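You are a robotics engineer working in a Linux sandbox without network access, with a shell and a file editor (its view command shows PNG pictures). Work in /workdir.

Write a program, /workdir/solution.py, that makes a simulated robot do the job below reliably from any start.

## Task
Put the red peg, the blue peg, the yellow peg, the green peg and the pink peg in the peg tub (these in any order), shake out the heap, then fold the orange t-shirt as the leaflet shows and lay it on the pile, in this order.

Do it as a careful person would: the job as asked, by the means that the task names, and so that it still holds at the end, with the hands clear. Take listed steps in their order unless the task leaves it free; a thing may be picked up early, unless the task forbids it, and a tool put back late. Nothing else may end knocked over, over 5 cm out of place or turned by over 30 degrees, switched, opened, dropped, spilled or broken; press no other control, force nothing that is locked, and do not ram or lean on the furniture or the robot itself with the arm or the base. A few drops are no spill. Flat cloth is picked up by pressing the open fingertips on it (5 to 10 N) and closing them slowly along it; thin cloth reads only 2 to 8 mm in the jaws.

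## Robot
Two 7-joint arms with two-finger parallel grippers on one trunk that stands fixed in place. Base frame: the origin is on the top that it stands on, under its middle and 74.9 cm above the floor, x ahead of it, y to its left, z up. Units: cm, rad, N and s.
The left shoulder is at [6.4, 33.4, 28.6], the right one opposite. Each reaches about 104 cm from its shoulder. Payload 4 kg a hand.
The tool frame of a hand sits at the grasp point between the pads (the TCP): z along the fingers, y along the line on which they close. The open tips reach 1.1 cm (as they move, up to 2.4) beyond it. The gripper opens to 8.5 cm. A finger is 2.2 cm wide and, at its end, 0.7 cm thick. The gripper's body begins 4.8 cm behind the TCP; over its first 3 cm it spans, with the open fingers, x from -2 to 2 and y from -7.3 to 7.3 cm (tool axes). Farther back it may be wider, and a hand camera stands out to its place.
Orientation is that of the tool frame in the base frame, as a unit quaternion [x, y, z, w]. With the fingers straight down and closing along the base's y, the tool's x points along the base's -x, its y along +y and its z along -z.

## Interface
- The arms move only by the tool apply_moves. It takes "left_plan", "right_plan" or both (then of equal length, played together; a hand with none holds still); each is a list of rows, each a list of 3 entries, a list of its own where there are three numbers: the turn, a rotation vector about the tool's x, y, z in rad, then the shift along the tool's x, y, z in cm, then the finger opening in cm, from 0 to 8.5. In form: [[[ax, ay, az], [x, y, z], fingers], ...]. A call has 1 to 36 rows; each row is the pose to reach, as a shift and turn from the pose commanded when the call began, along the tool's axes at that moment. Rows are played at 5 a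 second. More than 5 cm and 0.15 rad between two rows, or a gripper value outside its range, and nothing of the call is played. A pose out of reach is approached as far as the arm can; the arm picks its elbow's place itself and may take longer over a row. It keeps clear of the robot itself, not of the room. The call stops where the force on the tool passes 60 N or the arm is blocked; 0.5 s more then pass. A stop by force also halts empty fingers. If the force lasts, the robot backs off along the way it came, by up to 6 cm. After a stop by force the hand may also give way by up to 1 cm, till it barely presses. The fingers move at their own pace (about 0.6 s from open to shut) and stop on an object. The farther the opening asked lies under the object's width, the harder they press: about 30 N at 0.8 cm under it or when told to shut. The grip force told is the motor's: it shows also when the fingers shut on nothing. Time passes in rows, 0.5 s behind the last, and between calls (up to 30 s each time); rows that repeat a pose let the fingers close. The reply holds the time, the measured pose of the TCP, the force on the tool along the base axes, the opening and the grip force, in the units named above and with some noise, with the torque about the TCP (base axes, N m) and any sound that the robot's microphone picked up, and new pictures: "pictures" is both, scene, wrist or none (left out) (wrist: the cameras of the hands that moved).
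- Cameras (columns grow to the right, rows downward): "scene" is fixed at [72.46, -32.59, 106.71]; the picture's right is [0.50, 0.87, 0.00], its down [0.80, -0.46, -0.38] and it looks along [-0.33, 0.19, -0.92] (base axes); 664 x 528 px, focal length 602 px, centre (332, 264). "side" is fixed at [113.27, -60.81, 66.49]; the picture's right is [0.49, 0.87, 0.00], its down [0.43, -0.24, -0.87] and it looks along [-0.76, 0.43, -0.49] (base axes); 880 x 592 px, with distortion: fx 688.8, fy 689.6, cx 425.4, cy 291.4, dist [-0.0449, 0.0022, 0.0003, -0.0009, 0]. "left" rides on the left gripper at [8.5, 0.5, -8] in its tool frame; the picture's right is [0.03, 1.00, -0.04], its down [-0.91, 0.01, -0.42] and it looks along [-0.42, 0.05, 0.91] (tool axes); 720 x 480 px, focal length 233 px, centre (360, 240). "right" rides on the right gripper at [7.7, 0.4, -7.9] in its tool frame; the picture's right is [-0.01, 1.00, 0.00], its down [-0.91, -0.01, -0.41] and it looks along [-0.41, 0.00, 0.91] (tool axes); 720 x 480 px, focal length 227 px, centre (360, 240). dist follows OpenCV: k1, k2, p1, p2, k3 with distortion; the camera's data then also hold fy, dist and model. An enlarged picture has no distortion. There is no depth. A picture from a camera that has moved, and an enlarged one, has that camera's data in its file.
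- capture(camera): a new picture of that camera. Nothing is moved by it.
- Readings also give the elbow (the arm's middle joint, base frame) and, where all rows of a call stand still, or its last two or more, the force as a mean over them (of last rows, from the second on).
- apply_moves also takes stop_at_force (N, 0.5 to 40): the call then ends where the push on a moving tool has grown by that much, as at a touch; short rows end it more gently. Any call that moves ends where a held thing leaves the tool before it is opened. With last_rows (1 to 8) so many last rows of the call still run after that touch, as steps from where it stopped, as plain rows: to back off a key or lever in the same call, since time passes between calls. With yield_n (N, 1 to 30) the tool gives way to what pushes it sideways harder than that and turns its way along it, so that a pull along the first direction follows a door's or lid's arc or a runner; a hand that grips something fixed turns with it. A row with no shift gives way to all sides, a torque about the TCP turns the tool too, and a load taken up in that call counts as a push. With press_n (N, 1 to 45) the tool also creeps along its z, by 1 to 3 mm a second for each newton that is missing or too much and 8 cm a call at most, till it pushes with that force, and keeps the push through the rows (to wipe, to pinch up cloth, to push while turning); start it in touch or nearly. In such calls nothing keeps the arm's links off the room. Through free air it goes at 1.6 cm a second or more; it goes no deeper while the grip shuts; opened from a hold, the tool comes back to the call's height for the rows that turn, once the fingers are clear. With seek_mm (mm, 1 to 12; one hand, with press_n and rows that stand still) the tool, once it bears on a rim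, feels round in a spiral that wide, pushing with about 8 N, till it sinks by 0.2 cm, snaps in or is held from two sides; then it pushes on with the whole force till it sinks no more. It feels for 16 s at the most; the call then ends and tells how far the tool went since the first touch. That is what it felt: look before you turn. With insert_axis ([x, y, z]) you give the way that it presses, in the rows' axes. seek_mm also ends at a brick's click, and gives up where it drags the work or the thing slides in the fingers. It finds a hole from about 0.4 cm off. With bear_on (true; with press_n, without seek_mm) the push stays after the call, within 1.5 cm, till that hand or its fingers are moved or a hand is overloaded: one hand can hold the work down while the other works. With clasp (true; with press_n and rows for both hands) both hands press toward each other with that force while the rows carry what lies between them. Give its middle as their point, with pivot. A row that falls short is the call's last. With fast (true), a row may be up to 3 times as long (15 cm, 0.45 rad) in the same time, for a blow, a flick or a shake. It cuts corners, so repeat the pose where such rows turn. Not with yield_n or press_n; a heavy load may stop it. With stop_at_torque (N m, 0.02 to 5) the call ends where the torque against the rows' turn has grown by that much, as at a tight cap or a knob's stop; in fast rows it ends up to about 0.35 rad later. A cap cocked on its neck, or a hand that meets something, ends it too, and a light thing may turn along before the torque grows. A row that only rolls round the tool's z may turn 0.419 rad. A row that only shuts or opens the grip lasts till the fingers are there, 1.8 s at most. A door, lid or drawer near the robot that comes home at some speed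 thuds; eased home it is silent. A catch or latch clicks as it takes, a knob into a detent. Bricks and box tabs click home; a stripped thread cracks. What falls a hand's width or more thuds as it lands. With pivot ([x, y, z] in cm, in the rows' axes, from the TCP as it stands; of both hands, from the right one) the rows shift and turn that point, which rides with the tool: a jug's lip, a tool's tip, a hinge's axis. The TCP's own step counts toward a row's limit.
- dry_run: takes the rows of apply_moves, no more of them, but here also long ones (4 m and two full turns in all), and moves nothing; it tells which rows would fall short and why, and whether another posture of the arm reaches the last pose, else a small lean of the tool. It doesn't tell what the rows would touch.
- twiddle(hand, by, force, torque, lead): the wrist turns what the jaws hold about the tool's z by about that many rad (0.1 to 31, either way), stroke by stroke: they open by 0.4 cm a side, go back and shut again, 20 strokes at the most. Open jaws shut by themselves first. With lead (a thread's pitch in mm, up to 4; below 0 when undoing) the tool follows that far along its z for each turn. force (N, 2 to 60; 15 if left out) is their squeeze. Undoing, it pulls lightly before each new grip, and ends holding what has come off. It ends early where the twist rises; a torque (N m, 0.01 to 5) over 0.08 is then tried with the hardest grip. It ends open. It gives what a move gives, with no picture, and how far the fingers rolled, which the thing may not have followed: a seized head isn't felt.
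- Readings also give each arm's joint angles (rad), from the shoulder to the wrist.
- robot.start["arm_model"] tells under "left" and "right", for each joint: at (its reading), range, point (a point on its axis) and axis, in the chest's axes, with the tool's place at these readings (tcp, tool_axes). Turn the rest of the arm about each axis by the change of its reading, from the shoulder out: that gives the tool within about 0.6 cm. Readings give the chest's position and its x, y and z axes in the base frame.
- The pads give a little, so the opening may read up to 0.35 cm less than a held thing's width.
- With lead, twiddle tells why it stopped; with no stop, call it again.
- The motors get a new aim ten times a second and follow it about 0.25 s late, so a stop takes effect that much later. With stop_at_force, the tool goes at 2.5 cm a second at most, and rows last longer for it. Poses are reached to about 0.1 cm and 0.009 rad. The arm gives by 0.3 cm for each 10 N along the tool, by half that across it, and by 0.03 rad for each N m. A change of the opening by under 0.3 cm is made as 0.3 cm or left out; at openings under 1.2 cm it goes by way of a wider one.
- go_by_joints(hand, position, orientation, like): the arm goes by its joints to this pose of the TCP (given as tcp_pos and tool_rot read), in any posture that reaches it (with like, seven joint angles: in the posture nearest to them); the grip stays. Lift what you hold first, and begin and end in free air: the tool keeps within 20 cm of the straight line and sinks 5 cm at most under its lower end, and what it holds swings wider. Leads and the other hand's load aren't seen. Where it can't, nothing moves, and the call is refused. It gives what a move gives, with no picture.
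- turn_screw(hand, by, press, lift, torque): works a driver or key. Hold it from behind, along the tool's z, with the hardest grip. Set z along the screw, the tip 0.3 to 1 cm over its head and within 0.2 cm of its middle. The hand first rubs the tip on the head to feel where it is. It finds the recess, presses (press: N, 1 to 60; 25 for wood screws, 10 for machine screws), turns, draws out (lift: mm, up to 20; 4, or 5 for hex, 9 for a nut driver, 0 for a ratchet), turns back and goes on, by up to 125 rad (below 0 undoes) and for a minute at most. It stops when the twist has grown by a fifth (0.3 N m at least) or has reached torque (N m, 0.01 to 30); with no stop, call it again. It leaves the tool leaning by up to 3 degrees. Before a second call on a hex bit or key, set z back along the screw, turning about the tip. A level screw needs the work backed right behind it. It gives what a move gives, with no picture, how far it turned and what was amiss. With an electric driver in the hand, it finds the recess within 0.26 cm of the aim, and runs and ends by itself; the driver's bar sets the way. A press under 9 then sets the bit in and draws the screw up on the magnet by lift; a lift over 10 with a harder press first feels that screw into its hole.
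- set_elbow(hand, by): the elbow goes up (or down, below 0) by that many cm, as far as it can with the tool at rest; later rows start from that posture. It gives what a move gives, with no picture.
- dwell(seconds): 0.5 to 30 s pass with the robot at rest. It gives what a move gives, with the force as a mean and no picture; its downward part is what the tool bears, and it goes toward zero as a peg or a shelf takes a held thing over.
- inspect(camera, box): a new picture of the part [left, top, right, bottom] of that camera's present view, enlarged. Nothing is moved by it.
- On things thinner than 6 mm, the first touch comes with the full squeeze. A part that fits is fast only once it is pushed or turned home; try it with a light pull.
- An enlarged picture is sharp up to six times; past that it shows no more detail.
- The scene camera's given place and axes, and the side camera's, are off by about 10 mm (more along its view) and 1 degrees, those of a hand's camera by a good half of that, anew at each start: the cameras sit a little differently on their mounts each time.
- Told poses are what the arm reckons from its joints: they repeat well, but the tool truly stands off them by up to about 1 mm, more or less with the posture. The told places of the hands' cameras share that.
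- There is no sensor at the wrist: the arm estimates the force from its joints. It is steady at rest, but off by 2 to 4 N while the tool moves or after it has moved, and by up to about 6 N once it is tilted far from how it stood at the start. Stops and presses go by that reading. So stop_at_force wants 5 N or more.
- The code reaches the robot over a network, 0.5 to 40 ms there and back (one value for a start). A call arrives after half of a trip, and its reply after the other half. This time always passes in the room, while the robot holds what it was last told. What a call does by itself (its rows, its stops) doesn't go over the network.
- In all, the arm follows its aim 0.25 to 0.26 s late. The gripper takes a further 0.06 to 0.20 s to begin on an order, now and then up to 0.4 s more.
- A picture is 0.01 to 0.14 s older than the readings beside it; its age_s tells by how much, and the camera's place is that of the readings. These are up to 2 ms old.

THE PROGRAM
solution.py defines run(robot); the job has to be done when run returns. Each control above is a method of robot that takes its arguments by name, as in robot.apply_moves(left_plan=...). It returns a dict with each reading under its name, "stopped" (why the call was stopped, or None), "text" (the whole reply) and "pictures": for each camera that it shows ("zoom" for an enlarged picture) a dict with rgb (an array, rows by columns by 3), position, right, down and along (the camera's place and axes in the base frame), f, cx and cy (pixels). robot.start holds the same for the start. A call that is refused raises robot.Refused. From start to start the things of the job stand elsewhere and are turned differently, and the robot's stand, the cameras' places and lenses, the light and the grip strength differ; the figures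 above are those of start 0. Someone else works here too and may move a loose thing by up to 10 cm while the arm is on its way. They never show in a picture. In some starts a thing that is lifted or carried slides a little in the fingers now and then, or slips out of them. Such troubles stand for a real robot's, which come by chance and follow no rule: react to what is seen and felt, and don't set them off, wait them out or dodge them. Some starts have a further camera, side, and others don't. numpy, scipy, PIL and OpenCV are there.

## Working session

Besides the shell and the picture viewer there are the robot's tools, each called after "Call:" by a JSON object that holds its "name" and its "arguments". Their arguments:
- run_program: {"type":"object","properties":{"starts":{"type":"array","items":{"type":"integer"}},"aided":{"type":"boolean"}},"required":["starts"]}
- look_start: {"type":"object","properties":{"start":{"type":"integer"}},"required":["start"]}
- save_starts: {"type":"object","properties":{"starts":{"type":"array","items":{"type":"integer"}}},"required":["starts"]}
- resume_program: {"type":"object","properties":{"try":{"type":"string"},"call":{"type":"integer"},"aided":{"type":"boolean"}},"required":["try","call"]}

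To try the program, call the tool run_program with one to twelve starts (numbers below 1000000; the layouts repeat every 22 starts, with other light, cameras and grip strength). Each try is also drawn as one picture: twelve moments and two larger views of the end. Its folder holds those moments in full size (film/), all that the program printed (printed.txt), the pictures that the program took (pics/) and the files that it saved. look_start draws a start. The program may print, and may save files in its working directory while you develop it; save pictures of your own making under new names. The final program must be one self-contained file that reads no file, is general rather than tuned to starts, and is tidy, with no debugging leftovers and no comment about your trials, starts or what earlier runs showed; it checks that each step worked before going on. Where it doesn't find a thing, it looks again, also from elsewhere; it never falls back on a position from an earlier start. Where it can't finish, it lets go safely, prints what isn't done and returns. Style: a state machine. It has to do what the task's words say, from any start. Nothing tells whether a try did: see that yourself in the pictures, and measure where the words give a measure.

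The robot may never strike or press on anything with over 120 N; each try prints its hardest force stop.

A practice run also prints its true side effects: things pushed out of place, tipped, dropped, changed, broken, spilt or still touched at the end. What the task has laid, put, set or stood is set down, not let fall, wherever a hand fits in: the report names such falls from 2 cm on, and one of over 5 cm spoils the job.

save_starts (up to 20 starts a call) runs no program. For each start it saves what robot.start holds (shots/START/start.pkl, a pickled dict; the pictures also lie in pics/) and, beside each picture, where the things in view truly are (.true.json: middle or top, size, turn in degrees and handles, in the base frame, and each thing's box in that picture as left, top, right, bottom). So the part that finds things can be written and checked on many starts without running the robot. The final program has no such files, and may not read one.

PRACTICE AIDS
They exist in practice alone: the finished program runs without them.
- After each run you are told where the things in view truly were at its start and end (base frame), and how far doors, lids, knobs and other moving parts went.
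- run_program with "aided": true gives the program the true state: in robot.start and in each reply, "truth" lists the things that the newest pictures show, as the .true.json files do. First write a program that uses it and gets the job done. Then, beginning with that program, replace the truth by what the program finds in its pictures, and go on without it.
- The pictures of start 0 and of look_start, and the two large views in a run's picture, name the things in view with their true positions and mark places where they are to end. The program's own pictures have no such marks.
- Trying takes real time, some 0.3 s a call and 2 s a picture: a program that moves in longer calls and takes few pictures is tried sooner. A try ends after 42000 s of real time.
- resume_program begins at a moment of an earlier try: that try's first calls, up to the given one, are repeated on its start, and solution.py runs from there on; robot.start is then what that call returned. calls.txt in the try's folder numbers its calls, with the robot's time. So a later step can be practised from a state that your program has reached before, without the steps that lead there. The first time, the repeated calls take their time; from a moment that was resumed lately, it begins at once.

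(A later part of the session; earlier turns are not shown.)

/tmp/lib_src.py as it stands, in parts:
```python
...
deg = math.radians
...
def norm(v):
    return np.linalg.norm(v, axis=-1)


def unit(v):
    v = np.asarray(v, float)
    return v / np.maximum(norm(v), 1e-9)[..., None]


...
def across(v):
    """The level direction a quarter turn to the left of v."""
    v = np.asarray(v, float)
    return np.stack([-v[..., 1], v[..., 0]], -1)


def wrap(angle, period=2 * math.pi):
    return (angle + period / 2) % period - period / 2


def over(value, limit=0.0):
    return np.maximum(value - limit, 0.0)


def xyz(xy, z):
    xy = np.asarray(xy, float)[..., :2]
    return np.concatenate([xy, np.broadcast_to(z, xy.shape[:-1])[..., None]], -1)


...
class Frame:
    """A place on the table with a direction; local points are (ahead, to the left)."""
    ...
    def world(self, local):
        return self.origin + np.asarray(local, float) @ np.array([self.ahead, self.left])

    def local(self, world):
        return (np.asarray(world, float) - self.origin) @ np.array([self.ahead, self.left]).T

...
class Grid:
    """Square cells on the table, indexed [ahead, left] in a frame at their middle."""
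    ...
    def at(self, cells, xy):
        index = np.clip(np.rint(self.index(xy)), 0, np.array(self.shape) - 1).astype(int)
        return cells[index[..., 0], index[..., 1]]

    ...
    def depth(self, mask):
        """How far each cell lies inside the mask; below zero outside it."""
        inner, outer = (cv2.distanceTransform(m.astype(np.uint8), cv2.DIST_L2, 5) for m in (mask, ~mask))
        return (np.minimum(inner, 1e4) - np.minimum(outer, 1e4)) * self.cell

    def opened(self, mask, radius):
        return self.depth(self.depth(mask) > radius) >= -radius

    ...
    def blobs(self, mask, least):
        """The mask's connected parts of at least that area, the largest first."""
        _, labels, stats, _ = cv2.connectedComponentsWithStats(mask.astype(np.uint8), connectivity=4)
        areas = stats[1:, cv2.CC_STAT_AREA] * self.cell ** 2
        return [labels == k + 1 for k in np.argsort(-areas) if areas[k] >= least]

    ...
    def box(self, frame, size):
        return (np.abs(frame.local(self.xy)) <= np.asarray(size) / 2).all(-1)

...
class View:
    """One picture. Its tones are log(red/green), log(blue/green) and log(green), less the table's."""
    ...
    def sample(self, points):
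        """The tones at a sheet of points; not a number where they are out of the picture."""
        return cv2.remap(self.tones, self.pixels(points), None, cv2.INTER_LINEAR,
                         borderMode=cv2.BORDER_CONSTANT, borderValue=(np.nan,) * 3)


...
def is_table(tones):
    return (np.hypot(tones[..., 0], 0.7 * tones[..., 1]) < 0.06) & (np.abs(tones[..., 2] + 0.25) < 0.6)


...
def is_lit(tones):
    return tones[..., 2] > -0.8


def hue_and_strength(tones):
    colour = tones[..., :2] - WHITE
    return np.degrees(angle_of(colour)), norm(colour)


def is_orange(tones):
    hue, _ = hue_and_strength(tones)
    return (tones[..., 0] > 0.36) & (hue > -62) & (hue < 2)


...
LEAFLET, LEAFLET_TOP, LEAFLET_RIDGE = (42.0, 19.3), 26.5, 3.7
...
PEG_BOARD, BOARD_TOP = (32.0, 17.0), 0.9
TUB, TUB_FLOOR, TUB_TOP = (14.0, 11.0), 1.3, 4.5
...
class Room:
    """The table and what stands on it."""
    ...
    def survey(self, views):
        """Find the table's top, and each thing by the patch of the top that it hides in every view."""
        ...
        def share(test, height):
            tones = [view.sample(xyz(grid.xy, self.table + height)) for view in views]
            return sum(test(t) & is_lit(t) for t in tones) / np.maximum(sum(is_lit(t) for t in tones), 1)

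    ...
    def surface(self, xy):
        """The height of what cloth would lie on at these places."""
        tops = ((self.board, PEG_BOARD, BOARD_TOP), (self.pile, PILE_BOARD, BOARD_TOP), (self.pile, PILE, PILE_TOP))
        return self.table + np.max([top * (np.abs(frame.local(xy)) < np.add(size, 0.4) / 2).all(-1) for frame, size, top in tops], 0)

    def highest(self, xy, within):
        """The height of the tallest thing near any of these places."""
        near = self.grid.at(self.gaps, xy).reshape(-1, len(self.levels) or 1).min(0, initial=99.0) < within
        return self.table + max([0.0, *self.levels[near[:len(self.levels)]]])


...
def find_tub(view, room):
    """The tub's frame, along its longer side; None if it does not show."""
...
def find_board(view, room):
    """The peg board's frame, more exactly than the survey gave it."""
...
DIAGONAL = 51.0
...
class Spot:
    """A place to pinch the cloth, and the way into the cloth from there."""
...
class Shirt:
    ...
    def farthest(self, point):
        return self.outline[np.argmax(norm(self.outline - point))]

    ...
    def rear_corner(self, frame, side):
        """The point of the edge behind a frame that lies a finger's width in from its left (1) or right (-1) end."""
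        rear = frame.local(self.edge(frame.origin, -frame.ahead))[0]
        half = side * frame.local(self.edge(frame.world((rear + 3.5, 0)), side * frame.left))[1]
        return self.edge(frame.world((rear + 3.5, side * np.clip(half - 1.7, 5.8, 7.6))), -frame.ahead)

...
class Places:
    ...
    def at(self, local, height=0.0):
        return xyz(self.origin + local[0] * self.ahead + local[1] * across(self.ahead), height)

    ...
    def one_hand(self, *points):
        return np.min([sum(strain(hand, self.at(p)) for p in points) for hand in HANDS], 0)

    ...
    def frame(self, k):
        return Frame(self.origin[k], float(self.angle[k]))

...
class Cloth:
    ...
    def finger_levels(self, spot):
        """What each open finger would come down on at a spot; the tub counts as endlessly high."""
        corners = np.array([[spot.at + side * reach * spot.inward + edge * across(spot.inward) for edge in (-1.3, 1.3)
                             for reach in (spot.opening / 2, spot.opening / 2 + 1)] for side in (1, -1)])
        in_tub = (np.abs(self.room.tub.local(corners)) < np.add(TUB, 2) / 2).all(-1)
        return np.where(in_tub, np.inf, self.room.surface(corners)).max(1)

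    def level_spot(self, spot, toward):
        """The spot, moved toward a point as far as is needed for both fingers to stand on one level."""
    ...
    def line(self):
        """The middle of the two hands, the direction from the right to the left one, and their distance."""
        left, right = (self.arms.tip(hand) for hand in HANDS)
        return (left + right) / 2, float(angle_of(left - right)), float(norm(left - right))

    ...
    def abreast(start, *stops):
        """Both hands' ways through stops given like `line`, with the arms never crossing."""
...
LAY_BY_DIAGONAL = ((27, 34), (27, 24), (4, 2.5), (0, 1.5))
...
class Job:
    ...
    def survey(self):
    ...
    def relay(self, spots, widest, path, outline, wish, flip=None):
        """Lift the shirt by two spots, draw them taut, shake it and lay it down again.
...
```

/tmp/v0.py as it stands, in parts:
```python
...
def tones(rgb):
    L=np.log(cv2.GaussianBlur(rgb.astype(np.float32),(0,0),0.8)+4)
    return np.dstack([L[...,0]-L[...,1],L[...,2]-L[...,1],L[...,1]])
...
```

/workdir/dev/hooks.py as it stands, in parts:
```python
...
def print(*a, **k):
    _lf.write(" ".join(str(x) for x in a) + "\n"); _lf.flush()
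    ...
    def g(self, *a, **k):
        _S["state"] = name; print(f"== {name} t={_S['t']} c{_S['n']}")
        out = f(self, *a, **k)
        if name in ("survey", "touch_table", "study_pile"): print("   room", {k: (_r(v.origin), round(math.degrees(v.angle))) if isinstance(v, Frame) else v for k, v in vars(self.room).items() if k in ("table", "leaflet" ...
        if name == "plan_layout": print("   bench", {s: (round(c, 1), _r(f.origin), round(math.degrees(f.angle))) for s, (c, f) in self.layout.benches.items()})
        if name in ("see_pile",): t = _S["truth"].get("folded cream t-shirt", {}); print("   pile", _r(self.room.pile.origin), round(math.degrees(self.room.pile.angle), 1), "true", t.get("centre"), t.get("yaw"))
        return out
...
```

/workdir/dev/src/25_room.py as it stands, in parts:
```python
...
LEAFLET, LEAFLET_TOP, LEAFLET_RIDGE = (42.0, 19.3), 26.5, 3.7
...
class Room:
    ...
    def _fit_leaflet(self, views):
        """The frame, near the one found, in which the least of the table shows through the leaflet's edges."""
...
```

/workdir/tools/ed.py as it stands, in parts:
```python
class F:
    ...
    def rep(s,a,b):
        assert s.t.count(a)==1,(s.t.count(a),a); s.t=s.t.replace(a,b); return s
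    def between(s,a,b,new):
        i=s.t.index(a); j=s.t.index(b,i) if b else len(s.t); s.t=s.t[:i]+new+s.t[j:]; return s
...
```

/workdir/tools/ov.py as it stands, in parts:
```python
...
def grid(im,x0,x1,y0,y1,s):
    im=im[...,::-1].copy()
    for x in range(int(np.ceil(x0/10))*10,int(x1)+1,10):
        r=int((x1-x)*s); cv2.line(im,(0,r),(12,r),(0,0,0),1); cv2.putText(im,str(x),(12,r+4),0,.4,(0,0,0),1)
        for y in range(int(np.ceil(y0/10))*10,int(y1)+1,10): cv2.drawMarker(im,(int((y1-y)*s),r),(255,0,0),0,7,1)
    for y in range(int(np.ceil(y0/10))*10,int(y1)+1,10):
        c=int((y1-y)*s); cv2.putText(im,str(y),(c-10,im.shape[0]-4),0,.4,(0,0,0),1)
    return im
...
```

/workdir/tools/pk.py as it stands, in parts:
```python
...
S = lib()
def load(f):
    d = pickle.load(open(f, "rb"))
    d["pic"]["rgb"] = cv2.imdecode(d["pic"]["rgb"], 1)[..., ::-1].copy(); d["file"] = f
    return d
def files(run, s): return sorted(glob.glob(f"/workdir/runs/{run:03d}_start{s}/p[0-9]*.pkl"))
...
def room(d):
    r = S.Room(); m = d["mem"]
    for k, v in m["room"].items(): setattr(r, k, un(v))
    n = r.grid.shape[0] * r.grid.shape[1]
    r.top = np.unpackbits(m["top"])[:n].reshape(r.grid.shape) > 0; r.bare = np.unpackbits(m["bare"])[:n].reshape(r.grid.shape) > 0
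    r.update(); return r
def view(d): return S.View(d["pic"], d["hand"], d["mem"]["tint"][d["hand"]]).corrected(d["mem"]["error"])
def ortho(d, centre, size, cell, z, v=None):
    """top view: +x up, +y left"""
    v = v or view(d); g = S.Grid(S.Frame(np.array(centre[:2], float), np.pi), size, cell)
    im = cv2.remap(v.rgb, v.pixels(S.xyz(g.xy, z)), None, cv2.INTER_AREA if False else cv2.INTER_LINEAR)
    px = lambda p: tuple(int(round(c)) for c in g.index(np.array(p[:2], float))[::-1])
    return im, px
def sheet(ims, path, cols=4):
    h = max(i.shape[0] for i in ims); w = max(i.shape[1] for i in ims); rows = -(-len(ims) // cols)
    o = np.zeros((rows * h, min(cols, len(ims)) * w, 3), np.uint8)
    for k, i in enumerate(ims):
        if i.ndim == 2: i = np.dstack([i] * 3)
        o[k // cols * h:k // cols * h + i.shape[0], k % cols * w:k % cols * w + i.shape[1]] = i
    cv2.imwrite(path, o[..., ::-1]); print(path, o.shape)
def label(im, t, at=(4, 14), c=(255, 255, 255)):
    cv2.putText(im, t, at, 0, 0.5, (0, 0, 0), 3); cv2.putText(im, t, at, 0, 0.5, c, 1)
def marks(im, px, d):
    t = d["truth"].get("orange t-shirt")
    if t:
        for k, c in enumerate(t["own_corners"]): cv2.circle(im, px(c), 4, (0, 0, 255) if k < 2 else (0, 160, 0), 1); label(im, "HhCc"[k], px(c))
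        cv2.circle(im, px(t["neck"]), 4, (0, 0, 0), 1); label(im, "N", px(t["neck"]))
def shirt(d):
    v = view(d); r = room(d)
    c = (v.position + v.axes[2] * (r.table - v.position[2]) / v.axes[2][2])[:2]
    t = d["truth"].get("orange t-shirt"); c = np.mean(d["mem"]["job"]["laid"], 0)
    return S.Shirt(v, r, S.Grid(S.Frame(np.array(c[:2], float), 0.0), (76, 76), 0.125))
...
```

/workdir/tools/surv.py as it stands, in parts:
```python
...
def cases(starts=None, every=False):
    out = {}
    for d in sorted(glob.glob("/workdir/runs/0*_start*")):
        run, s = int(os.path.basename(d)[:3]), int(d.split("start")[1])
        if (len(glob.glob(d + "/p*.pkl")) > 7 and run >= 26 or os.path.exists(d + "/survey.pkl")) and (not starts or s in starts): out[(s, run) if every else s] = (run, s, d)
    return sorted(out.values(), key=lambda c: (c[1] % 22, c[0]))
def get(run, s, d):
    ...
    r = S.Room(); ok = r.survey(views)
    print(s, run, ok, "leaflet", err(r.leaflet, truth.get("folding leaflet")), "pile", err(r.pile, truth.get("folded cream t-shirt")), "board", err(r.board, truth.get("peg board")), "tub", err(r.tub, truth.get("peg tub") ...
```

```bash
cd /workdir/tools && cat > leaf.py <<'E'
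from surv import *
import itertools
from pk import S
F=S.Frame; xyz=S.xyz; deg=S.deg
C='/tmp/leafcases.pkl'
data=[]
for run,s,d in cases():
    views,truth=get(run,s,d)
    t=truth.get('folding leaflet')
    if t is None: continue
    r=S.Room(); keep=S.Room._fit_leaflet; S.Room._fit_leaflet=lambda self,v:self.leaflet; r.survey(views); S.Room._fit_leaflet=keep
    data.append((s,r,views,t))
def fit(self,views,inner,outer,w):
    def edges(m):
        gable = np.array([(0, -S.LEAFLET[1] / 2-m, 0), (0, S.LEAFLET_RIDGE, S.LEAFLET_TOP+m), (0, S.LEAFLET[1] / 2+m, 0)])
        near, far = (gable + (end * (S.LEAFLET[0] / 2+m), 0, self.table) for end in (-1, 1))
        return np.linspace(np.r_[near, near[:2], far[:2]], np.r_[far, near[1:], far[1:]], 12).reshape(-1, 3)
    e=np.r_[edges(inner),edges(outer)]; wt=np.repeat([1,-w],len(e)//2)
    best=self.leaflet
    for step,flips in ((2.,(0,math.pi)),(0.6,(0,))):
        frames = [F(best.world((u*step, v*step)), best.angle + deg(1.5*turn*step) + flip) for u, v, turn, flip
              in itertools.product(range(-4, 5), range(-4, 5), range(-2,3), flips)]
        points = np.array([xyz(frame.world(e[:, :2]), e[:, 2]) for frame in frames])
        best=frames[np.argmin(sum(S.is_table(view.sample(points))@wt for view in views)+ [0.1 * S.norm(frame.origin - self.leaflet.origin) for frame in frames])]
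    return best
for a in ((0,1.5,0.5),(-0.5,1.0,1.0),(-1,1.0,0.7),(-0.5,2,0.4)):
    print(a)
    o=''
    for s,r,views,t in data:
        f=fit(r,views,*a); T=F(np.array(t['centre'][:2]),deg(t['yaw']))
        o+=f"{s}:{np.round(T.local(f.origin),1)} {math.degrees(S.wrap(f.angle-T.angle)):.0f}  "
    print(o,flush=True)
E
time python3 leaf.py
```

```text
(0, 1.5, 0.5)
0:[ 1.5 -0. ] 0  2:[-0.2  0.9] 0  3:[0.9 0.2] 0  4:[0.4 0.7] 2  5:[0.2 1.1] -0  6:[0.3 0.5] 2  7:[0.4 0.8] 1  8:[-0.1  1.5] 1  9:[0.1 1.1] 2  10:[-0.2  1.3] -0  11:[0.1 1.6] 1  12:[0.2 1.1] 2  13:[0.3 1.1] 1  15:[0.2 1.2] 0  16:[10.7 -0. ] 0  18:[0.2 0.6] 0  21:[0.2 1.3] 179  
(-0.5, 1.0, 1.0)
0:[0.1 0.6] 0  2:[-0.8  0.3] -1  3:[0.1 0.2] 0  4:[-0.4  0.1] 0  5:[-0.   0.5] 0  6:[-0.3  0.5] -0  7:[0.2 0.2] 0  8:[-0.1  0.7] 0  9:[0.7 1.1] 3  10:[0.3 0.7] 1  11:[0.2 0.2] 4  12:[-0.4  0.4] 1  13:[-0.4  0.3] 0  15:[0.2 0.6] 0  16:[-0.3  0.2] -0  18:[-0.4  0.6] 1  21:[ 0.3 -0.1] -180  
(-1, 1.0, 0.7)
0:[0.1 0.6] 0  2:[0.4 0.3] 1  3:[-0.5  0.2] 0  4:[-1.   0.1] -1  5:[-0.6  0.5] -0  6:[-0.5 -0.2] 1  7:[-0.4  0.2] 1  8:[-0.7  0.1] 0  9:[-0.5  1.1] 0  10:[-0.9  0.1] -0  11:[-1.   0.2] -2  12:[-0.6  0.5] 1  13:[-1.   0.3] -1  15:[0.2 0.6] 0  16:[-0.3  0.2] -0  18:[0.2 0.6] 1  21:[-0.3  0.5] -180  
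(-0.5, 2, 0.4)
0:[0.7 0.6] 3  2:[-0.2  1.5] 0  3:[0.1 0.2] 1  4:[-0.2  0.1] 0  5:[0.2 0.5] 1  6:[-0.3  0.5] 0  7:[0.2 0.2] 0  8:[0.5 1.5] 0  9:[0.7 1.7] 1  10:[0.4 1.3] 2  11:[-0.5  1.6] 0  12:[-0.4  0.4] 1  13:[-0.4  0.9] 0  15:[0.2 0.6] 1  16:[-0.3  0.2] 1  18:[0.2 0.6] 2  21:[0.3 0.7] 179  
real	0m15.626s
user	0m16.625s
sys	0m0.825s
```

```bash
cd /workdir && cat > /tmp/e.py <<'E'
import sys; sys.path.insert(0,'tools')
from ed import F
with F('25') as f:
    f.between('    def _fit_leaflet(self, views):', '    @contextmanager', '''    def _fit_leaflet(self, views):
        """The frame, facing the heap, in which the table shows just outside the leaflet's edges and not within them."""
        edges = []
        for grown in (-0.5, 1.0):
            half = np.divide(LEAFLET, 2) + grown
            gable = np.array([(0, -half[1], 0), (0, LEAFLET_RIDGE, LEAFLET_TOP + grown), (0, half[1], 0)])
            near, far = (gable + (end * half[0], 0, self.table) for end in (-1, 1))
            edges.extend(np.linspace(np.r_[near, near[:2], far[:2]], np.r_[far, near[1:], far[1:]], 12).reshape(-1, 3))
        edges, weights = np.array(edges), np.repeat([1.0, -1.0], len(edges) // 2)
        best = replace(self.leaflet, angle=self.leaflet.angle + math.pi * (self.leaflet.local(self.heap)[1] > 0))
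        for step in (2.0, 0.6):
            frames = [Frame(best.world((u * step, v * step)), best.angle + deg(1.5 * turn * step))
                      for u, v, turn in itertools.product(range(-4, 5), range(-4, 5), range(-2, 3))]
            points = np.array([xyz(frame.world(edges[:, :2]), edges[:, 2]) for frame in frames])
            best = frames[np.argmin(sum(is_table(view.sample(points)) @ weights for view in views)
                                    + [0.1 * norm(frame.origin - self.leaflet.origin) for frame in frames])]
        return best

''')
    f.rep('''        if self.leaflet:
            self.leaflet = self._fit_leaflet(views)''','''        if self.leaflet and heaps:
            self.leaflet = self._fit_leaflet(views)''')
E
cat tools/ed.py; python3 /tmp/e.py; grep -n -A3 "return best" dev/src/25_room.py; cd tools; python3 surv.py | cut -c1-34 | paste - - - -
```

```text
class F:
    def __init__(s,n): import glob; s.p=glob.glob(f'/workdir/dev/src/{n}_*.py')[0] if n[0].isdigit() else '/workdir/'+n; s.t=open(s.p).read()
    def rep(s,a,b):
        assert s.t.count(a)==1,(s.t.count(a),a); s.t=s.t.replace(a,b); return s
    def between(s,a,b,new):
        i=s.t.index(a); j=s.t.index(b,i) if b else len(s.t); s.t=s.t[:i]+new+s.t[j:]; return s
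    def __enter__(s): return s
    def __exit__(s,e,*a):
        if e is None: open(s.p,'w').write(s.t)
98:        return best
99-
100-    @contextmanager
101-    def pile_at(self, frame):
0 30 True leaflet  0.6   0 pile  1	1 23 True leaflet None pile  1.4  	2 30 True leaflet  0.8  -1 pile  0	3 30 True leaflet  0.2   0 pile  0
4 30 True leaflet  0.4   0 pile  1	5 30 True leaflet  0.5   0 pile  1	6 30 True leaflet  0.6  -0 pile  1	7 30 True leaflet  0.3   0 pile  1
8 30 True leaflet  0.7   0 pile  1	9 30 True leaflet  1.3   3 pile  1	10 30 True leaflet  0.8   1 pile  	11 30 True leaflet  0.2   4 pile  
12 28 True leaflet  0.6   1 pile  	13 29 True leaflet  0.5   0 pile  	14 23 True leaflet None pile  1.2 	15 28 True leaflet  0.7   0 pile  
16 23 True leaflet  0.4  -0 pile N	17 27 True leaflet None pile  1.5 	18 28 True leaflet  0.7   1 pile  	19 23 True leaflet None pile  0.7 
20 23 True leaflet None pile  0.1 	21 30 True leaflet  0.3   0 pile  		
```

```bash
cd /workdir/tools && cat > /tmp/v.py <<'E'
import sys; sys.path.insert(0,'/workdir/tools')
from pk import *
ims=[]
for a in sys.argv[2:]:
    s,c=map(int,a.split(':')); d=load(f"/workdir/runs/{int(sys.argv[1]):03d}_start{s}/p{c:03d}.pkl"); sh=shirt(d)
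    im,px=ortho(d,sh.centre,(76,76),0.125,room(d).table+0.5)
    cv2.polylines(im,[np.array([px(p) for p in sh.outline])],True,(0,0,255),1); marks(im,px,d); label(im,a); ims.append(im)
sheet(ims,'/workdir/view/a.png',3)
E
cp /tmp/v.py outl.py; python3 outl.py 30 5:190; grep -n "^==\|^   M" ../runs/030_start5/log.txt | sed -n '20,44p' | cut -c1-170
```

```text
/workdir/view/a.png (608, 608, 3)
116:== stow_peg t=155.3 c93
123:== choose_peg t=162.8 c99
126:== plan_layout t=165.3 c101
128:== shake_out t=165.3 c101
132:== trail t=169.7 c104
146:== trail t=196.7 c117
160:== relay t=217.1 c130
172:== judge t=239.0 c141
178:   M c146 judge hem=25.8 top=9.63 hem_off=1.42 collar_off=17.2 body=0.639 yoke=0.148 area=761 sun=0 fold=186 move=14.6 at [49.0, -2.0] 342 open 0.52
179:== lay_by_hem t=244.2 c146
180:== relay t=244.2 c146
192:== judge t=269.7 c157
196:   M c160 judge hem=30 top=15.6 hem_off=0.736 collar_off=4.13 body=1 yoke=0.995 area=1242 sun=0 fold=8.71 move=14.6 at [49.0, 8.0] 279 open 0.83
197:== lay_by_hem t=273.8 c160
198:== relay t=273.8 c160
210:== judge t=299.1 c171
214:   M c174 judge hem=30 top=25.9 hem_off=0.752 collar_off=3.55 body=1 yoke=1 area=1252 sun=0 fold=8.47 move=14.6 at [48.0, 8.0] 279 open 0.82
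215:== lay_by_hem t=303.1 c174
216:== relay t=303.1 c174
227:== judge t=326.4 c184
231:   M c187 judge hem=27.8 top=24.7 hem_off=1.03 collar_off=3.38 body=1 yoke=1 area=1252 sun=0 fold=8.43 move=14.6 at [49.0, 9.0] 279 open 0.83
232:== shake_out t=330.1 c187
236:== trail t=333.6 c190
245:== recover t=344.6 c197
246:== clear_hands t=344.6 c197
```

View /workdir/view/a.png

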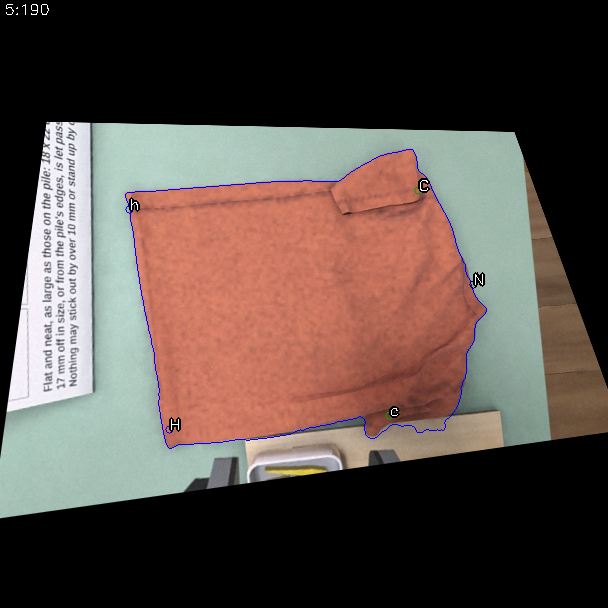

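```bash
cd /workdir/tools && python3 - <<'E'
from pk import *
for s in (0,2,3,4,5,6,7,8,9,10,11,21):
    fs=[f for f in files(30,s)]; ds=[d for d in map(load,fs[28:44]) if d['zoom'] and d['state']=='judge']
    d=ds[-1]; sh=shirt(d); r=room(d); t=sh.tones[...,0]
    inner=sh.grid.depth(sh.mask)>1.0; wood=sh.grid.box(r.board,(30,15))&~sh.grid.box(r.tub,(17,14))&(sh.grid.depth(sh.mask)<-0.5)&(sh.tones[...,2]>-0.6)
    print(s,np.nanpercentile(t[inner&~sh.sun],[0.5,5,50,95]).round(2),np.nanpercentile(t[wood],[50,99]).round(2) if wood.any() else '')
E
cd ..; for r in 29 30; do for d in runs/0${r}_start*; do echo -n "${d#runs/} "; grep -E "^== (shake_out|lay_by|fold_sides)|M c[0-9]+ judge" $d/log.txt | sed -E 's/^== shake_out.*/SHAKE/; s/^== lay_by_hem.*/H/; s/^== lay_by_sh.*/S/; s/^== fold_s.*/FOLD/; s/.*hem=([0-9]+)[0-9.e-]* top=([0-9]+)[0-9.e-]* hem_off=([0-9.]{1,3})[0-9]* collar_off=([0-9.]{1,3}).* yoke=([0-9.]{1,4}).*area=([0-9]+) sun=([0-9]+).*/(\1,\2,\3,\4,\5,\6,s\7)/; s/,s0\)/)/' | tr '\n' ' '; echo; done; done
```

```text
0 [0.47 0.49 0.51 0.56] [0.11 0.13]
2 [0.56 0.6  0.62 0.69] [0.19 0.24]
3 [0.62 0.63 0.65 0.69] [0.24 0.26]
4 [0.45 0.46 0.47 0.51] [0.15 0.18]
5 [0.68 0.69 0.71 0.78] [0.3  0.32]
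6 [0.7  0.72 0.74 0.79] [0.33 0.36]
7 [0.58 0.6  0.62 0.65] [0.21 0.24]
8 [0.61 0.62 0.64 0.67] [0.21 0.25]
9 [0.52 0.52 0.54 0.6 ] [0.14 0.16]
10 [0.61 0.62 0.65 0.67] [0.26 0.29]
11 [0.6  0.66 0.69 0.73] [0.24 0.26]
21 [0.5  0.53 0.56 0.6 ] [0.15 0.17]
029_start0 SHAKE (5,39,29.,3.2,1,696,s27) S (23,25,1.5,5.1,0.93,1249) H (29,42,0.8,1.2,1,1345) FOLD 
029_start10 SHAKE (13,6,12.,17.,0.09,590,s20) H (8,30,4.7,3.2,0.85,1052) S (30,16,0.3,7.5,0.68,1179) H (28,37,0.9,1.1,1,1340) FOLD 
029_start11 SHAKE (18,13,6.7,18.,0.05,712,s18) H (5,35,6.8,2.2,0.99,1161,s32) S (29,12,0.9,7.8,0.63,1155) H (28,44,1.0,0.9,1,1400) FOLD 
029_start13 SHAKE (21,3,6.4,18,0.03,707,s2) H (25,1,4.5,13.,0.27,742,s3) H (18,0,3.7,15,0.16,699,s33) SHAKE (20,13,8.9,14.,0.22,691) H (19,13,6.8,6.8,0.70,1038,s39) H (28,8,0.7,7.1,0.81,1158) SHAKE (15,9,12.,22,0,545) H (23,0,4.5,16,0,654,s2) H (26,34,1.1,0.5,0.99,1290,s45) S (27,23,0.3,7.6,0.65,1173) H 
029_start2 SHAKE (2,41,33.,2.6,1,810,s37) S (26,32,1.3,4.7,0.96,1286) H (27,51,0.8,1.1,1,1427) FOLD SHAKE (27,9,1.8,14.,0.26,881) H (24,31,1.2,0.9,0.99,1271) FOLD 
029_start3 SHAKE (27,11,1.3,13.,0.28,914) H (29,30,0.9,2.0,0.99,1345) FOLD SHAKE (0,43,29.,2.1,1,994,s31) S (26,24,0.6,5.7,0.82,1235) H (28,42,0.8,2.2,1,1377) FOLD 
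029_start4 SHAKE (5,57,25.,1.9,1,906,s39) S (25,44,1.4,1.5,1,1319) FOLD 
029_start5 SHAKE (28,10,1.8,16.,0.18,818) H (29,36,1.0,2.8,1,1354) H (28,34,1.2,1.2,1,1344) S (25,37,0.7,3.4,1,1342) H (24,32,1.0,1.3,1,1369) H (21,34,0.8,1.0,1,1382) FOLD 
029_start6 SHAKE (22,26,3.4,10.,0.46,861) H (22,26,2.1,2.5,1,1266) FOLD 
029_start7 SHAKE (3,43,25.,3.1,1,979,s1) S (25,34,1.6,1.1,1,1314,s11) H (11,31,9.0,1.8,1,1311) S (21,42,0.9,3.5,1,1325) H (25,34,1.6,1.2,1,1380) FOLD 
029_start8 SHAKE (1,49,30.,2.1,1,937,s28) S (26,34,1.8,3.7,1,1301) H (26,38,1.2,1.4,1,1327) H (28,39,0.6,1.3,1,1354) S (26,36,0.8,3.1,1,1377) FOLD 
029_start9 SHAKE (27,2,0.4,6.3,0.61,1183) H (26,41,0.4,1.5,1,1368) FOLD 
030_start0 SHAKE (3,45,30.,2.4,1,988,s37) S (25,12,1.6,7.0,0.63,1177) H (26,40,0.5,1.2,1,1345) FOLD 
030_start10 SHAKE (2,37,28.,2.4,1,905,s13) S (22,44,1.3,3.1,1,1339) H (24,41,0.5,2.3,1,1378) FOLD 
030_start11 SHAKE (0,29,26.,7.2,0.96,901,s26) S (18,7,4.6,5.1,0.82,1110) H (28,38,1.1,0.7,1,1327) FOLD 
030_start2 SHAKE (5,55,25.,1.3,1,908,s39) S (25,41,0.7,2.1,1,1412) FOLD 
030_start21 SHAKE (27,9,1.9,11.,0,1040,s6) H (19,52,1.8,1.8,1,1397,s73) H (13,53,5.1,1.9,1,1282,s53) S (24,31,1.8,5.2,0.91,1232) H (25,43,0.5,0.7,1,1361) FOLD 
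030_start3 SHAKE (24,22,1.7,8.7,0.47,934) H (25,39,0.7,2.6,1,1344) H (28,38,0.7,2.2,1,1373) FOLD 
030_start4 SHAKE (18,0,5.2,12.,0.27,765) H (1,50,10.,1.0,1,1208) S (29,22,0.7,9.6,0.77,1217) H (29,53,0.9,2.3,1,1389) FOLD 
030_start5 SHAKE (25,9,1.4,17.,0.14,761) H (30,15,0.7,4.1,0.99,1242) H (30,25,0.7,3.5,1,1252) H (27,24,1.0,3.3,1,1252) SHAKE (24,25,1.0,2.4,1,1294) FOLD 
030_start6 SHAKE (6,53,28.,2.5,1,859,s25) S (22,28,1.5,4.6,0.98,1275) H (25,36,0.3,1.8,1,1358) FOLD 
030_start7 SHAKE (0,50,30.,2.5,1,929) S (29,26,1.2,3.9,0.96,1244) H (26,47,0.8,1.4,1,1382) FOLD 
030_start8 SHAKE (1,47,32.,2.5,1,1056,s40) S (28,35,2.2,3.9,1,1338) H (21,36,1.4,1.1,1,1370) FOLD 
030_start9 SHAKE (13,14,6.1,16.,0.15,743,s19) H (0,35,8.7,1.3,1,1121,s55) S (22,20,3.8,6.7,0.67,1198) H (29,42,1.7,1.3,1,1335) FOLD SHAKE (27,5,0.2,4.7,0.76,1238,s33) H (26,37,0.6,2.2,0.99,1339) FOLD 
```

```bash
cd /workdir/tools && cat > colours.py <<'E'
from pk import *
import json,math
rows=[]
for d in sorted(glob.glob('/workdir/shots/*'),key=lambda d:int(d.split('/')[-1])):
    s=int(d.split('/')[-1]); st=pickle.load(open(d+'/start.pkl','rb')); p=st['pictures']['scene']
    T=json.load(open(d+'/pics/000_scene.true.json')); T={t['name']:t for t in (T['things'] if isinstance(T,dict) else T)}
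    v=S.View(p,'left')
    def tone(t,size,z,off=(0,0)):
        if t is None: return [np.nan]*3
        c=t.get('centre') or t.get('top'); f=S.Frame(np.array(c[:2]),math.radians(t.get('yaw',0))); g=S.Grid(S.Frame(f.world(off),f.angle),size,0.25)
        x=v.sample(S.xyz(g.xy,c[2]+z)).reshape(-1,3); x=x[x[:,2]>-1.5]
        return np.median(x,0) if len(x)>20 else [np.nan]*3
    r=np.r_[s,v.tint,tone(T.get('orange t-shirt'),(10,10),2),tone(T.get('peg board'),(13,7),0.4,(0,-11)),tone(T.get('peg tub inside'),(7,5),0),tone(T.get('folded cream t-shirt'),(10,10),1)]
    rows.append(r)
R=np.array(rows); np.set_printoptions(precision=2,suppress=True,linewidth=200)
if sys.argv[1:]: print(R)
for q in (0,5,50,95,100): print(q,np.nanpercentile(R[:,1:],q,axis=0))
E
python3 colours.py 1 2>/dev/null
```

```text
[[ 0.   -0.22 -0.15  5.3   0.62 -0.17 -0.42  0.24 -0.07 -0.03  0.13  0.15  0.11   nan   nan   nan]
 [ 1.   -0.03 -0.12  5.04  0.68 -0.27 -0.54  0.24 -0.11  0.1   0.12  0.1   0.31   nan   nan   nan]
 [ 2.   -0.12 -0.11  4.83  0.61 -0.16 -0.27   nan   nan   nan  0.12  0.12  0.32   nan   nan   nan]
 [ 3.   -0.18 -0.03  5.07  0.63 -0.34 -0.34   nan   nan   nan  0.12  0.04  0.27   nan   nan   nan]
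 [ 4.   -0.21 -0.09  5.05  0.54 -0.29 -0.42   nan   nan   nan  0.11  0.05  0.13   nan   nan   nan]
 [ 5.   -0.12 -0.07  5.22  0.68 -0.12 -0.56  0.26 -0.07 -0.01  0.14  0.11  0.07   nan   nan   nan]
 [ 6.   -0.14 -0.09  4.7   0.71 -0.18 -0.43  0.29 -0.1   0.26  0.16  0.14  0.45  0.18  0.07  0.44]
 [ 7.   -0.02 -0.07  5.    0.58 -0.07 -0.39   nan   nan   nan  0.09  0.11  0.2    nan   nan   nan]
 [ 8.   -0.08 -0.11  4.89  0.63 -0.22 -0.37  0.22 -0.1   0.07  0.08  0.12  0.44   nan   nan   nan]
 [ 9.   -0.21 -0.15  5.07  0.61 -0.25 -0.38  0.2  -0.1   0.09  0.09  0.11  0.23   nan   nan   nan]
 [10.   -0.13 -0.07  4.96  0.6  -0.23 -0.46  0.21 -0.16 -0.09  0.08  0.07  0.48   nan   nan   nan]
 [11.   -0.17 -0.17  4.95  0.72 -0.22 -0.46  0.27 -0.18  0.01  0.13  0.08  0.32   nan   nan   nan]
 [12.   -0.19 -0.15  4.95  0.65 -0.16 -0.4   0.25 -0.08  0.21  0.14  0.13  0.23   nan   nan   nan]
 [13.   -0.22 -0.12  4.9   0.65 -0.19 -0.3   0.26 -0.09  0.16  0.12  0.13  0.3    nan   nan   nan]
 [14.   -0.   -0.12  5.06  0.59  0.03 -0.45  0.22 -0.04  0.14  0.09  0.13  0.33   nan   nan   nan]
 [15.   -0.12 -0.07  5.04  0.61 -0.27 -0.41  0.25 -0.11  0.11  0.12  0.13  0.23   nan   nan   nan]
 [16.   -0.04 -0.11  5.    0.61 -0.15 -0.37  0.26 -0.12 -0.01  0.13  0.13  0.46   nan   nan   nan]
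 [17.   -0.13 -0.03  5.05  0.53 -0.27 -0.35  0.2  -0.15  0.29  0.11  0.03  0.38   nan   nan   nan]
 [18.   -0.09 -0.12  4.89  0.56 -0.19 -0.28  0.22 -0.06  0.18  0.1   0.13  0.29   nan   nan   nan]
 [19.   -0.26 -0.15  4.91  0.73 -0.15 -0.49  0.28 -0.    0.06  0.17  0.2   0.39   nan   nan   nan]
 [20.   -0.11 -0.02  5.08  0.54 -0.35 -0.4    nan   nan   nan  0.09  0.06  0.42   nan   nan   nan]
 [21.   -0.14 -0.15  4.91  0.6  -0.42 -0.19  0.21 -0.15  0.31  0.12  0.07  0.57   nan   nan   nan]
 [22.   -0.25  0.05  4.95  0.72 -0.2  -0.48  0.32 -0.11  0.04  0.19  0.07  0.02   nan   nan   nan]
 [23.   -0.1  -0.07  4.95  0.67 -0.22 -0.35  0.25 -0.13  0.27  0.14  0.1   0.39   nan   nan   nan]
 [24.   -0.2  -0.23  5.01  0.67 -0.16 -0.48  0.26 -0.12  0.04  0.17  0.23  0.54   nan   nan   nan]
 [25.   -0.18 -0.13  4.96  0.63 -0.29 -0.43  0.2  -0.12  0.23  0.1   0.12  0.44   nan   nan   nan]
 [26.   -0.17 -0.18  5.03  0.58 -0.28 -0.49   nan   nan   nan  0.12  0.13  0.13   nan   nan   nan]
 [27.   -0.29 -0.13  5.24  0.63 -0.28 -0.52  0.27 -0.11  0.04  0.16  0.13  0.17   nan   nan   nan]
 [28.   -0.17 -0.12  5.03  0.65 -0.18 -0.42   nan   nan   nan  0.18  0.08  0.1    nan   nan   nan]
 [29.   -0.11 -0.14  5.15  0.57 -0.17 -0.36  0.22 -0.12  0.04  0.1   0.12  0.32   nan   nan   nan]
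 [30.   -0.21 -0.09  4.61  0.62 -0.18 -0.07  0.27 -0.13  0.28  0.12  0.1   0.42   nan   nan   nan]
 [31.   -0.19 -0.15  4.85  0.64 -0.08 -0.3   0.22 -0.13  0.17  0.11  0.12  0.45   nan   nan   nan]
 [32.   -0.03 -0.07  4.83  0.52 -0.26 -0.12  0.2  -0.13  0.28  0.08  0.09  0.53   nan   nan   nan]
 [33.   -0.2  -0.1   5.04  0.74 -0.11 -0.42  0.34 -0.16 -0.03  0.19  0.09  0.48   nan   nan   nan]
 [34.   -0.06 -0.07  4.89  0.64 -0.12 -0.4   0.21 -0.09  0.38  0.1   0.11  0.37   nan   nan   nan]
 [35.   -0.08 -0.11  4.87  0.69 -0.2  -0.33  0.25 -0.13  0.16  0.1   0.12  0.31   nan   nan   nan]
 [36.   -0.15 -0.11  4.91  0.68 -0.2  -0.44  0.23 -0.16  0.23  0.12  0.06  0.45   nan   nan   nan]
 [37.   -0.11 -0.1   5.    0.58 -0.22 -0.25  0.2  -0.18  0.34  0.1   0.06  0.44   nan   nan   nan]
 [38.   -0.06 -0.1   5.09  0.52 -0.07 -0.16  0.18 -0.06  0.12  0.06  0.1   0.46   nan   nan   nan]
 [39.   -0.23 -0.06  5.2   0.6  -0.29 -0.36  0.19 -0.14  0.13  0.14  0.06  0.35   nan   nan   nan]]
0 [-0.29 -0.23  4.61  0.52 -0.42 -0.56  0.18 -0.18 -0.09  0.06  0.03  0.02  0.18  0.07  0.44]
5 [-0.25 -0.17  4.82  0.53 -0.34 -0.53  0.2  -0.17 -0.03  0.08  0.05  0.1   0.18  0.07  0.44]
50 [-0.14 -0.11  5.    0.63 -0.2  -0.4   0.24 -0.12  0.13  0.12  0.11  0.34  0.18  0.07  0.44]
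95 [-0.03 -0.03  5.22  0.72 -0.07 -0.16  0.3  -0.05  0.32  0.18  0.15  0.53  0.18  0.07  0.44]
100 [-0.    0.05  5.3   0.74  0.03 -0.07  0.34 -0.    0.38  0.19  0.23  0.57  0.18  0.07  0.44]
```

```bash
cd /workdir && cat > /tmp/e.py <<'E'
import sys; sys.path.insert(0,'tools')
from ed import F
with F('20') as f:
    f.between('def is_orange(tones):', None, '''def redness(tones):
    """How much redder than the table an orange colour is; zero for other colours."""
    hue, _ = hue_and_strength(tones)
    return np.where((hue > -62) & (hue < 15) & (tones[..., 2] > -2.2), tones[..., 0], 0.0)


def orange_cells(grid, red):
    """The cells that are about as red as the reddest broad patch, which wood never is."""
    ranked, least = np.sort(red[grid.opened(red > 0.35, 1.2)]), round(80 / grid.cell ** 2)
    return red > (0.62 * ranked[-least] if len(ranked) >= least else np.inf)


''')
with F('25') as f:
    f.rep('''        heaps = grid.blobs((share(is_orange, 2.0) > 0.7) & hidden, 60)''',
          '''        orange = hidden & (share(lambda tones: redness(tones) > 0.3, 2.0) > 0.7)
        heaps = grid.blobs(orange_cells(grid, share(redness, 2.0) * orange), 60)''')
    f.rep("return sum(test(t) & is_lit(t) for t in tones)", "return sum(test(t) * is_lit(t) for t in tones)")
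    f.rep("wood = (tones[..., 0] > 0.14) & (tones[..., 0] < 0.36) & is_lit(tones) & grid.box(room.board, PEG_BOARD)",
          "wood = ~is_table(tones) & is_lit(tones) & grid.box(room.board, PEG_BOARD) & ~grid.box(room.tub, TUB)")
    f.rep("wood, frame = (tones[..., 0] > 0.1) & (tones[..., 2] > -0.45), room.board", "wood, frame = ~is_table(tones) & (tones[..., 2] > -0.45), room.board")
with F('30') as f:
    f.rep("orange = grid.opened(is_orange(self.tones) & (self.tones[..., 2] > -2.2) & allowed, 0.3)",
          "orange = grid.opened(orange_cells(grid, redness(self.tones) * allowed), 0.3)")
with F('40') as f:
    f.between('    def level_spot(self', '    def over_spot', '''    def level_spot(self, spot, toward=None):
        """The spot, moved inward or toward a point as far as is needed for both fingers to stand on one level."""
        for shift in np.arange(0, 4.6, 0.5):
            moved = replace(spot, at=spot.at + shift * (spot.inward if toward is None else unit(toward - spot.at)))
            first, second = self.finger_levels(moved)
            if first == second < np.inf:
                any_way = (self.finger_levels(replace(moved, inward=across(spot.inward))) == first).all()
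                return moved if any_way else replace(moved, slack=min(spot.slack, deg(15)))
        return spot

''')
with F('60') as f:
    f.rep('''        outline = np.array([(-2, 4), (48, 8), (48, -8), (-2, -4)])
''','''        spot, outline = cloth.level_spot(spot), np.array([(-2, 4), (48, 8), (48, -8), (-2, -4)])
''')
    f.rep("self.relay([shirt.spot(tail), shirt.spot(shirt.farthest(tail))], DIAGONAL + 1, LAY_BY_DIAGONAL,\n                   np.array([(-2, 25), (26, 10), (26, -10), (-2, -25)]),\n                   lambda places: 0.5 * places.one_hand((20, 0)))",
          "self.relay([self.cloth.level_spot(shirt.spot(end)) for end in (tail, shirt.farthest(tail))], DIAGONAL + 1,\n                   LAY_BY_DIAGONAL, np.array([(-2, 25), (26, 10), (26, -10), (-2, -25)]),\n                   lambda places: 0.5 * places.one_hand((20, 0)))")
    f.rep("< 3 else shirt.spot(corner)", "< 3 else self.cloth.level_spot(shirt.spot(corner))")
    f.rep("(top > 25 and yoke > 0.85, self.lay_by_shoulders)", "(top > 25 - 10 * hem_lies and yoke > 0.85, self.lay_by_shoulders)")
    f.rep('''        half, choices = widest / 2 - 2, []
''','''        half, choices = widest / 2 - 2, []
        low = list(itertools.product(np.linspace(last, 0.75 * last + 0.25 * first, 5), (half + 1, -half - 1)))
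        cost += 0.4 * np.max([over(3.5, self.room.grid.at(self.room.clear, places.at(point))) for point in low], 0) ** 2
''')
    f.between("        floor, forward =", "        for path in lay.values():", '''        floor, forward = self.room.surface(frame.world(low[:2])).max(), np.sign(last - first) * frame.ahead
        floors = [max(floor, self.room.highest(frame.world(low), 2.5))] * (len(path) - 1) + [floor]
        lay = cloth.abreast(cloth.line(), *[(xyz(frame.world((ahead, 0)), max(table + height, floor + 0.8)), final, span)
                                            for (ahead, height), floor in zip(path, floors)])
''')
with F('70') as f:
    f.rep("cloth.level_spot(seam, seam.at + inward)", "cloth.level_spot(seam)")
    f.rep('''            spot = Spot(shirt.rear_corner(frame, side) + 0.9 * frame.ahead, frame.ahead, 3.8, deg(30), 0.1)
            spot = self.cloth.level_spot(spot, spot.at + frame.ahead)
''','''            spot = self.cloth.level_spot(Spot(shirt.rear_corner(frame, side) + 0.9 * frame.ahead, frame.ahead, 3.8, deg(30), 0.1))
''')
    f.rep('''        spot = Spot(frame.world((ahead, left - 0.8 * side)), -side * frame.left, 3.0)
        spot = self.cloth.level_spot(spot, spot.at + spot.inward)
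''','''        spot = self.cloth.level_spot(Spot(frame.world((ahead, left - 0.8 * side)), -side * frame.left, 3.0))
''')
E
python3 /tmp/e.py; grep -n is_orange dev/src/* dev/*.py tools/*.py; cat tools/pegcheck.py | head -40; cat dev/hang.py; cat > tools/percheck.py <<'E'
"""compare the current perception with truth on saved pictures"""
from pk import *
import math
for run in map(int,sys.argv[1].split(',')):
  for d_ in sorted(glob.glob(f'/workdir/runs/{run:03d}_start*')):
    s=int(d_.split('start')[1]); o={'tub':[],'board':[],'area':[]}
    if sys.argv[2:] and str(s) not in sys.argv[2:]: continue
    for f in files(run,s):
        d=load(f)
        if d['state'] in ('choose_peg','stow_peg'):
            r=room(d); v=view(d); t=S.find_tub(v,r); o['tub'].append(S.norm(t.origin-d['truth']['peg tub']['centre'][:2]) if t else 99)
            if d['state']=='choose_peg': o['board'].append(S.norm(S.find_board(v,r).origin-d['truth']['peg board']['centre'][:2]))
        elif d['zoom'] and d['state'] in('shake_out','fold_hem','check_packet'):
            sh=shirt(d); o['area'].append(round(sh.area) if sh.found else 0)
    print(run,s,'tub',np.round(np.sort(o['tub'])[-3:],1),'board',np.round(np.sort(o['board'])[-2:],1),o['area'],flush=True)
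E
cd tools; python3 percheck.py 30; python3 percheck.py 28 12 13 15 18;  python3 percheck.py 27 17
```

```text
import sys,time; sys.path.insert(0,'/workdir/tools')
from pk import *
run=int(sys.argv[1]); show=[]
for s in map(int,sys.argv[2:]):
    out=[]
    for f in files(run,s):
        d=load(f)
        if d['state'] not in('choose_peg','take_peg','stow_peg'): continue
        r=room(d); v=view(d); T=d['truth']; tub=T['peg tub']['centre']
        left={k[:-4]:t for k,t in T.items() if k.endswith(' peg') and S.norm(np.subtract(t['centre'],tub)[:2])>6.5}
        o=''
        if d['state']!='take_peg':
            tb=S.find_tub(v,r)
            if tb is None: o+=' notub'
            elif S.norm(tb.origin-tub[:2])>0.45: o+=f" tub{np.round(tb.origin-tub[:2],1)}"
        if d['state']=='choose_peg':
            r.tub=tb or r.tub; r.board=S.find_board(v,r); pegs=S.find_pegs(v,r,S.Grid(r.board,(76,66),0.2)); e=r.board.origin-T["peg board"]["centre"][:2] if "peg board" in T else np.zeros(2); o+=f" board{np.round(e,1)}"*int(S.norm(e)>0.85)
            o+=''.join(' miss:'+c for c in left if c not in pegs)
        elif d['state']=='take_peg':
            if not left: continue
            tip=v.position+v.axes[2]*19; c=min(left,key=lambda c:S.norm(tip[:2]-left[c]['centre'][:2]))
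            pegs=S.find_pegs(v,r,S.Grid(S.Frame(np.array(left[c]['centre'][:2]),0.),(30,30),0.1))
            if c not in pegs: o+=' miss:'+c
            pegs={k:p for k,p in pegs.items() if k==c}
        else: pegs={}
        for c,p in pegs.items():
            if c not in left or S.norm(p.frame.origin-left[c]['centre'][:2])>3: o+=f' false:{c}{np.round(p.frame.origin)}'
            elif d['state']=='take_peg':
                e=S.Frame(np.array(left[c]['centre'][:2]),np.radians(left[c]['yaw'])).local(p.frame.origin)
                if abs(e).max()>0.45: o+=f' {c}{np.round(e,1)}L{p.length:.1f}'
        if o: out.append(f[-7:-4]+d['state'][0]+o)
    print(s,'; '.join(out)[:700])


# ======== pictures of the hanging packet
_lay = Cloth.lay
def _hang(self, ways, opening, pace=STEADY):
    if _S.get("state") == "lay_on_pile":
        rb = self.arms.robot; mid = self.line()[0]; P = self.room.pile
        for cam, pic in rb.start["pictures"].items():
            if cam in HANDS: rep = rb.capture(camera=cam)
            else:
                s = np.array([pic["right"], pic["down"], pic["along"]]) @ (mid - [0, 0, 11] - pic["position"]); c = s[:2] / s[2] * pic["f"] + [pic["cx"], pic["cy"]]; r = 19 / s[2] * pic["f"]
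                h, w = np.shape(pic["rgb"])[:2]
                try: rep = rb.inspect(camera=cam, box=[int(v) for v in np.clip([*(c - r), *(c + r)], 0, [w, h, w, h])])
                except rb.Refused: continue
            _S["n"] += 1
            cv2.imwrite(f"hang{_S['n']:03d}_{cam}.jpg", np.asarray(next(iter(rep["pictures"].values()))["rgb"], np.uint8)[..., ::-1])
            tr = rep.get("truth", []); tr = tr["things"] if isinstance(tr, dict) else tr
            for x in tr: _S["truth"][x["name"]] = dict(x, call=_S["n"])
        t = _S["truth"].get("orange t-shirt")
        loc = lambda p: _r([*(P.local(np.array(p[:2])) - P.local(mid[:2])), p[2] - mid[2]])
        if t: print("   HANG neck", loc(t["neck"]), "hem", *map(loc, t["own_corners"][:2]), "cuffs", *map(loc, t["own_corners"][2:]), "L", loc(self.arms.tip("left")))
    return _lay(self, ways, opening, pace)
Cloth.lay = _hang
30 0 tub [0.2 0.2 0.4] board [0.3 0.4] [295, 706, 361]
30 10 tub [0.4 0.4 0.5] board [1.2 1.2] [292, 687, 670, 360]
30 11 tub [0.2 0.4 0.5] board [0.4 0.4] [293, 661, 340]
30 2 tub [0.3 0.4 0.8] board [0.4 0.5] [293, 740, 382]
30 21 tub [0.2 0.3 0.3] board [0.2 0.4] [295, 719, 378]
30 3 tub [0.1 0.1 0.2] board [0.1 0.2] [295, 704, 357]
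30 4 tub [0.4 0.4 0.4] board [0.7 0.9] [291, 707, 355]
30 5 tub [0.2 0.5 1.4] board [0.3 0.4] [293, 1250, 720, 383]
30 6 tub [0.3 0.3 0.4] board [0.7 0.7] [295, 700, 362]
30 7 tub [0.4 0.4 0.4] board [0.8 0.8] [295, 695, 365]
30 8 tub [0.3 0.3 0.5] board [0.3 0.4] [294, 710, 362]
30 9 tub [0.3 0.4 0.4] board [0.5 0.6] [292, 659, 342, 342, 689, 348]
28 12 tub [0.1 0.4 0.6] board [0.4 0.4] [295, 751, 395, 226, 225, 721, 389]
28 13 tub [0.4 0.5 0.5] board [0.1 0.2] [296, 675, 347, 348, 346, 347, 347, 347, 347, 347]
28 15 tub [0.2 0.3 0.4] board [0.6 0.6] [292, 809, 437, 436, 755, 803, 419, 419, 419, 423, 423, 423]
28 18 tub [0.3 0.3 0.3] board [0.6 0.6] [295, 717, 718, 566, 1009, 744, 407, 292, 293, 761, 403, 565]
27 17 tub [0.3 0.4 0.4] board [0.4 0.4] [297, 672, 996, 651, 361, 361, 361, 361, 360, 361, 361, 360, 361, 360, 361, 361]
```

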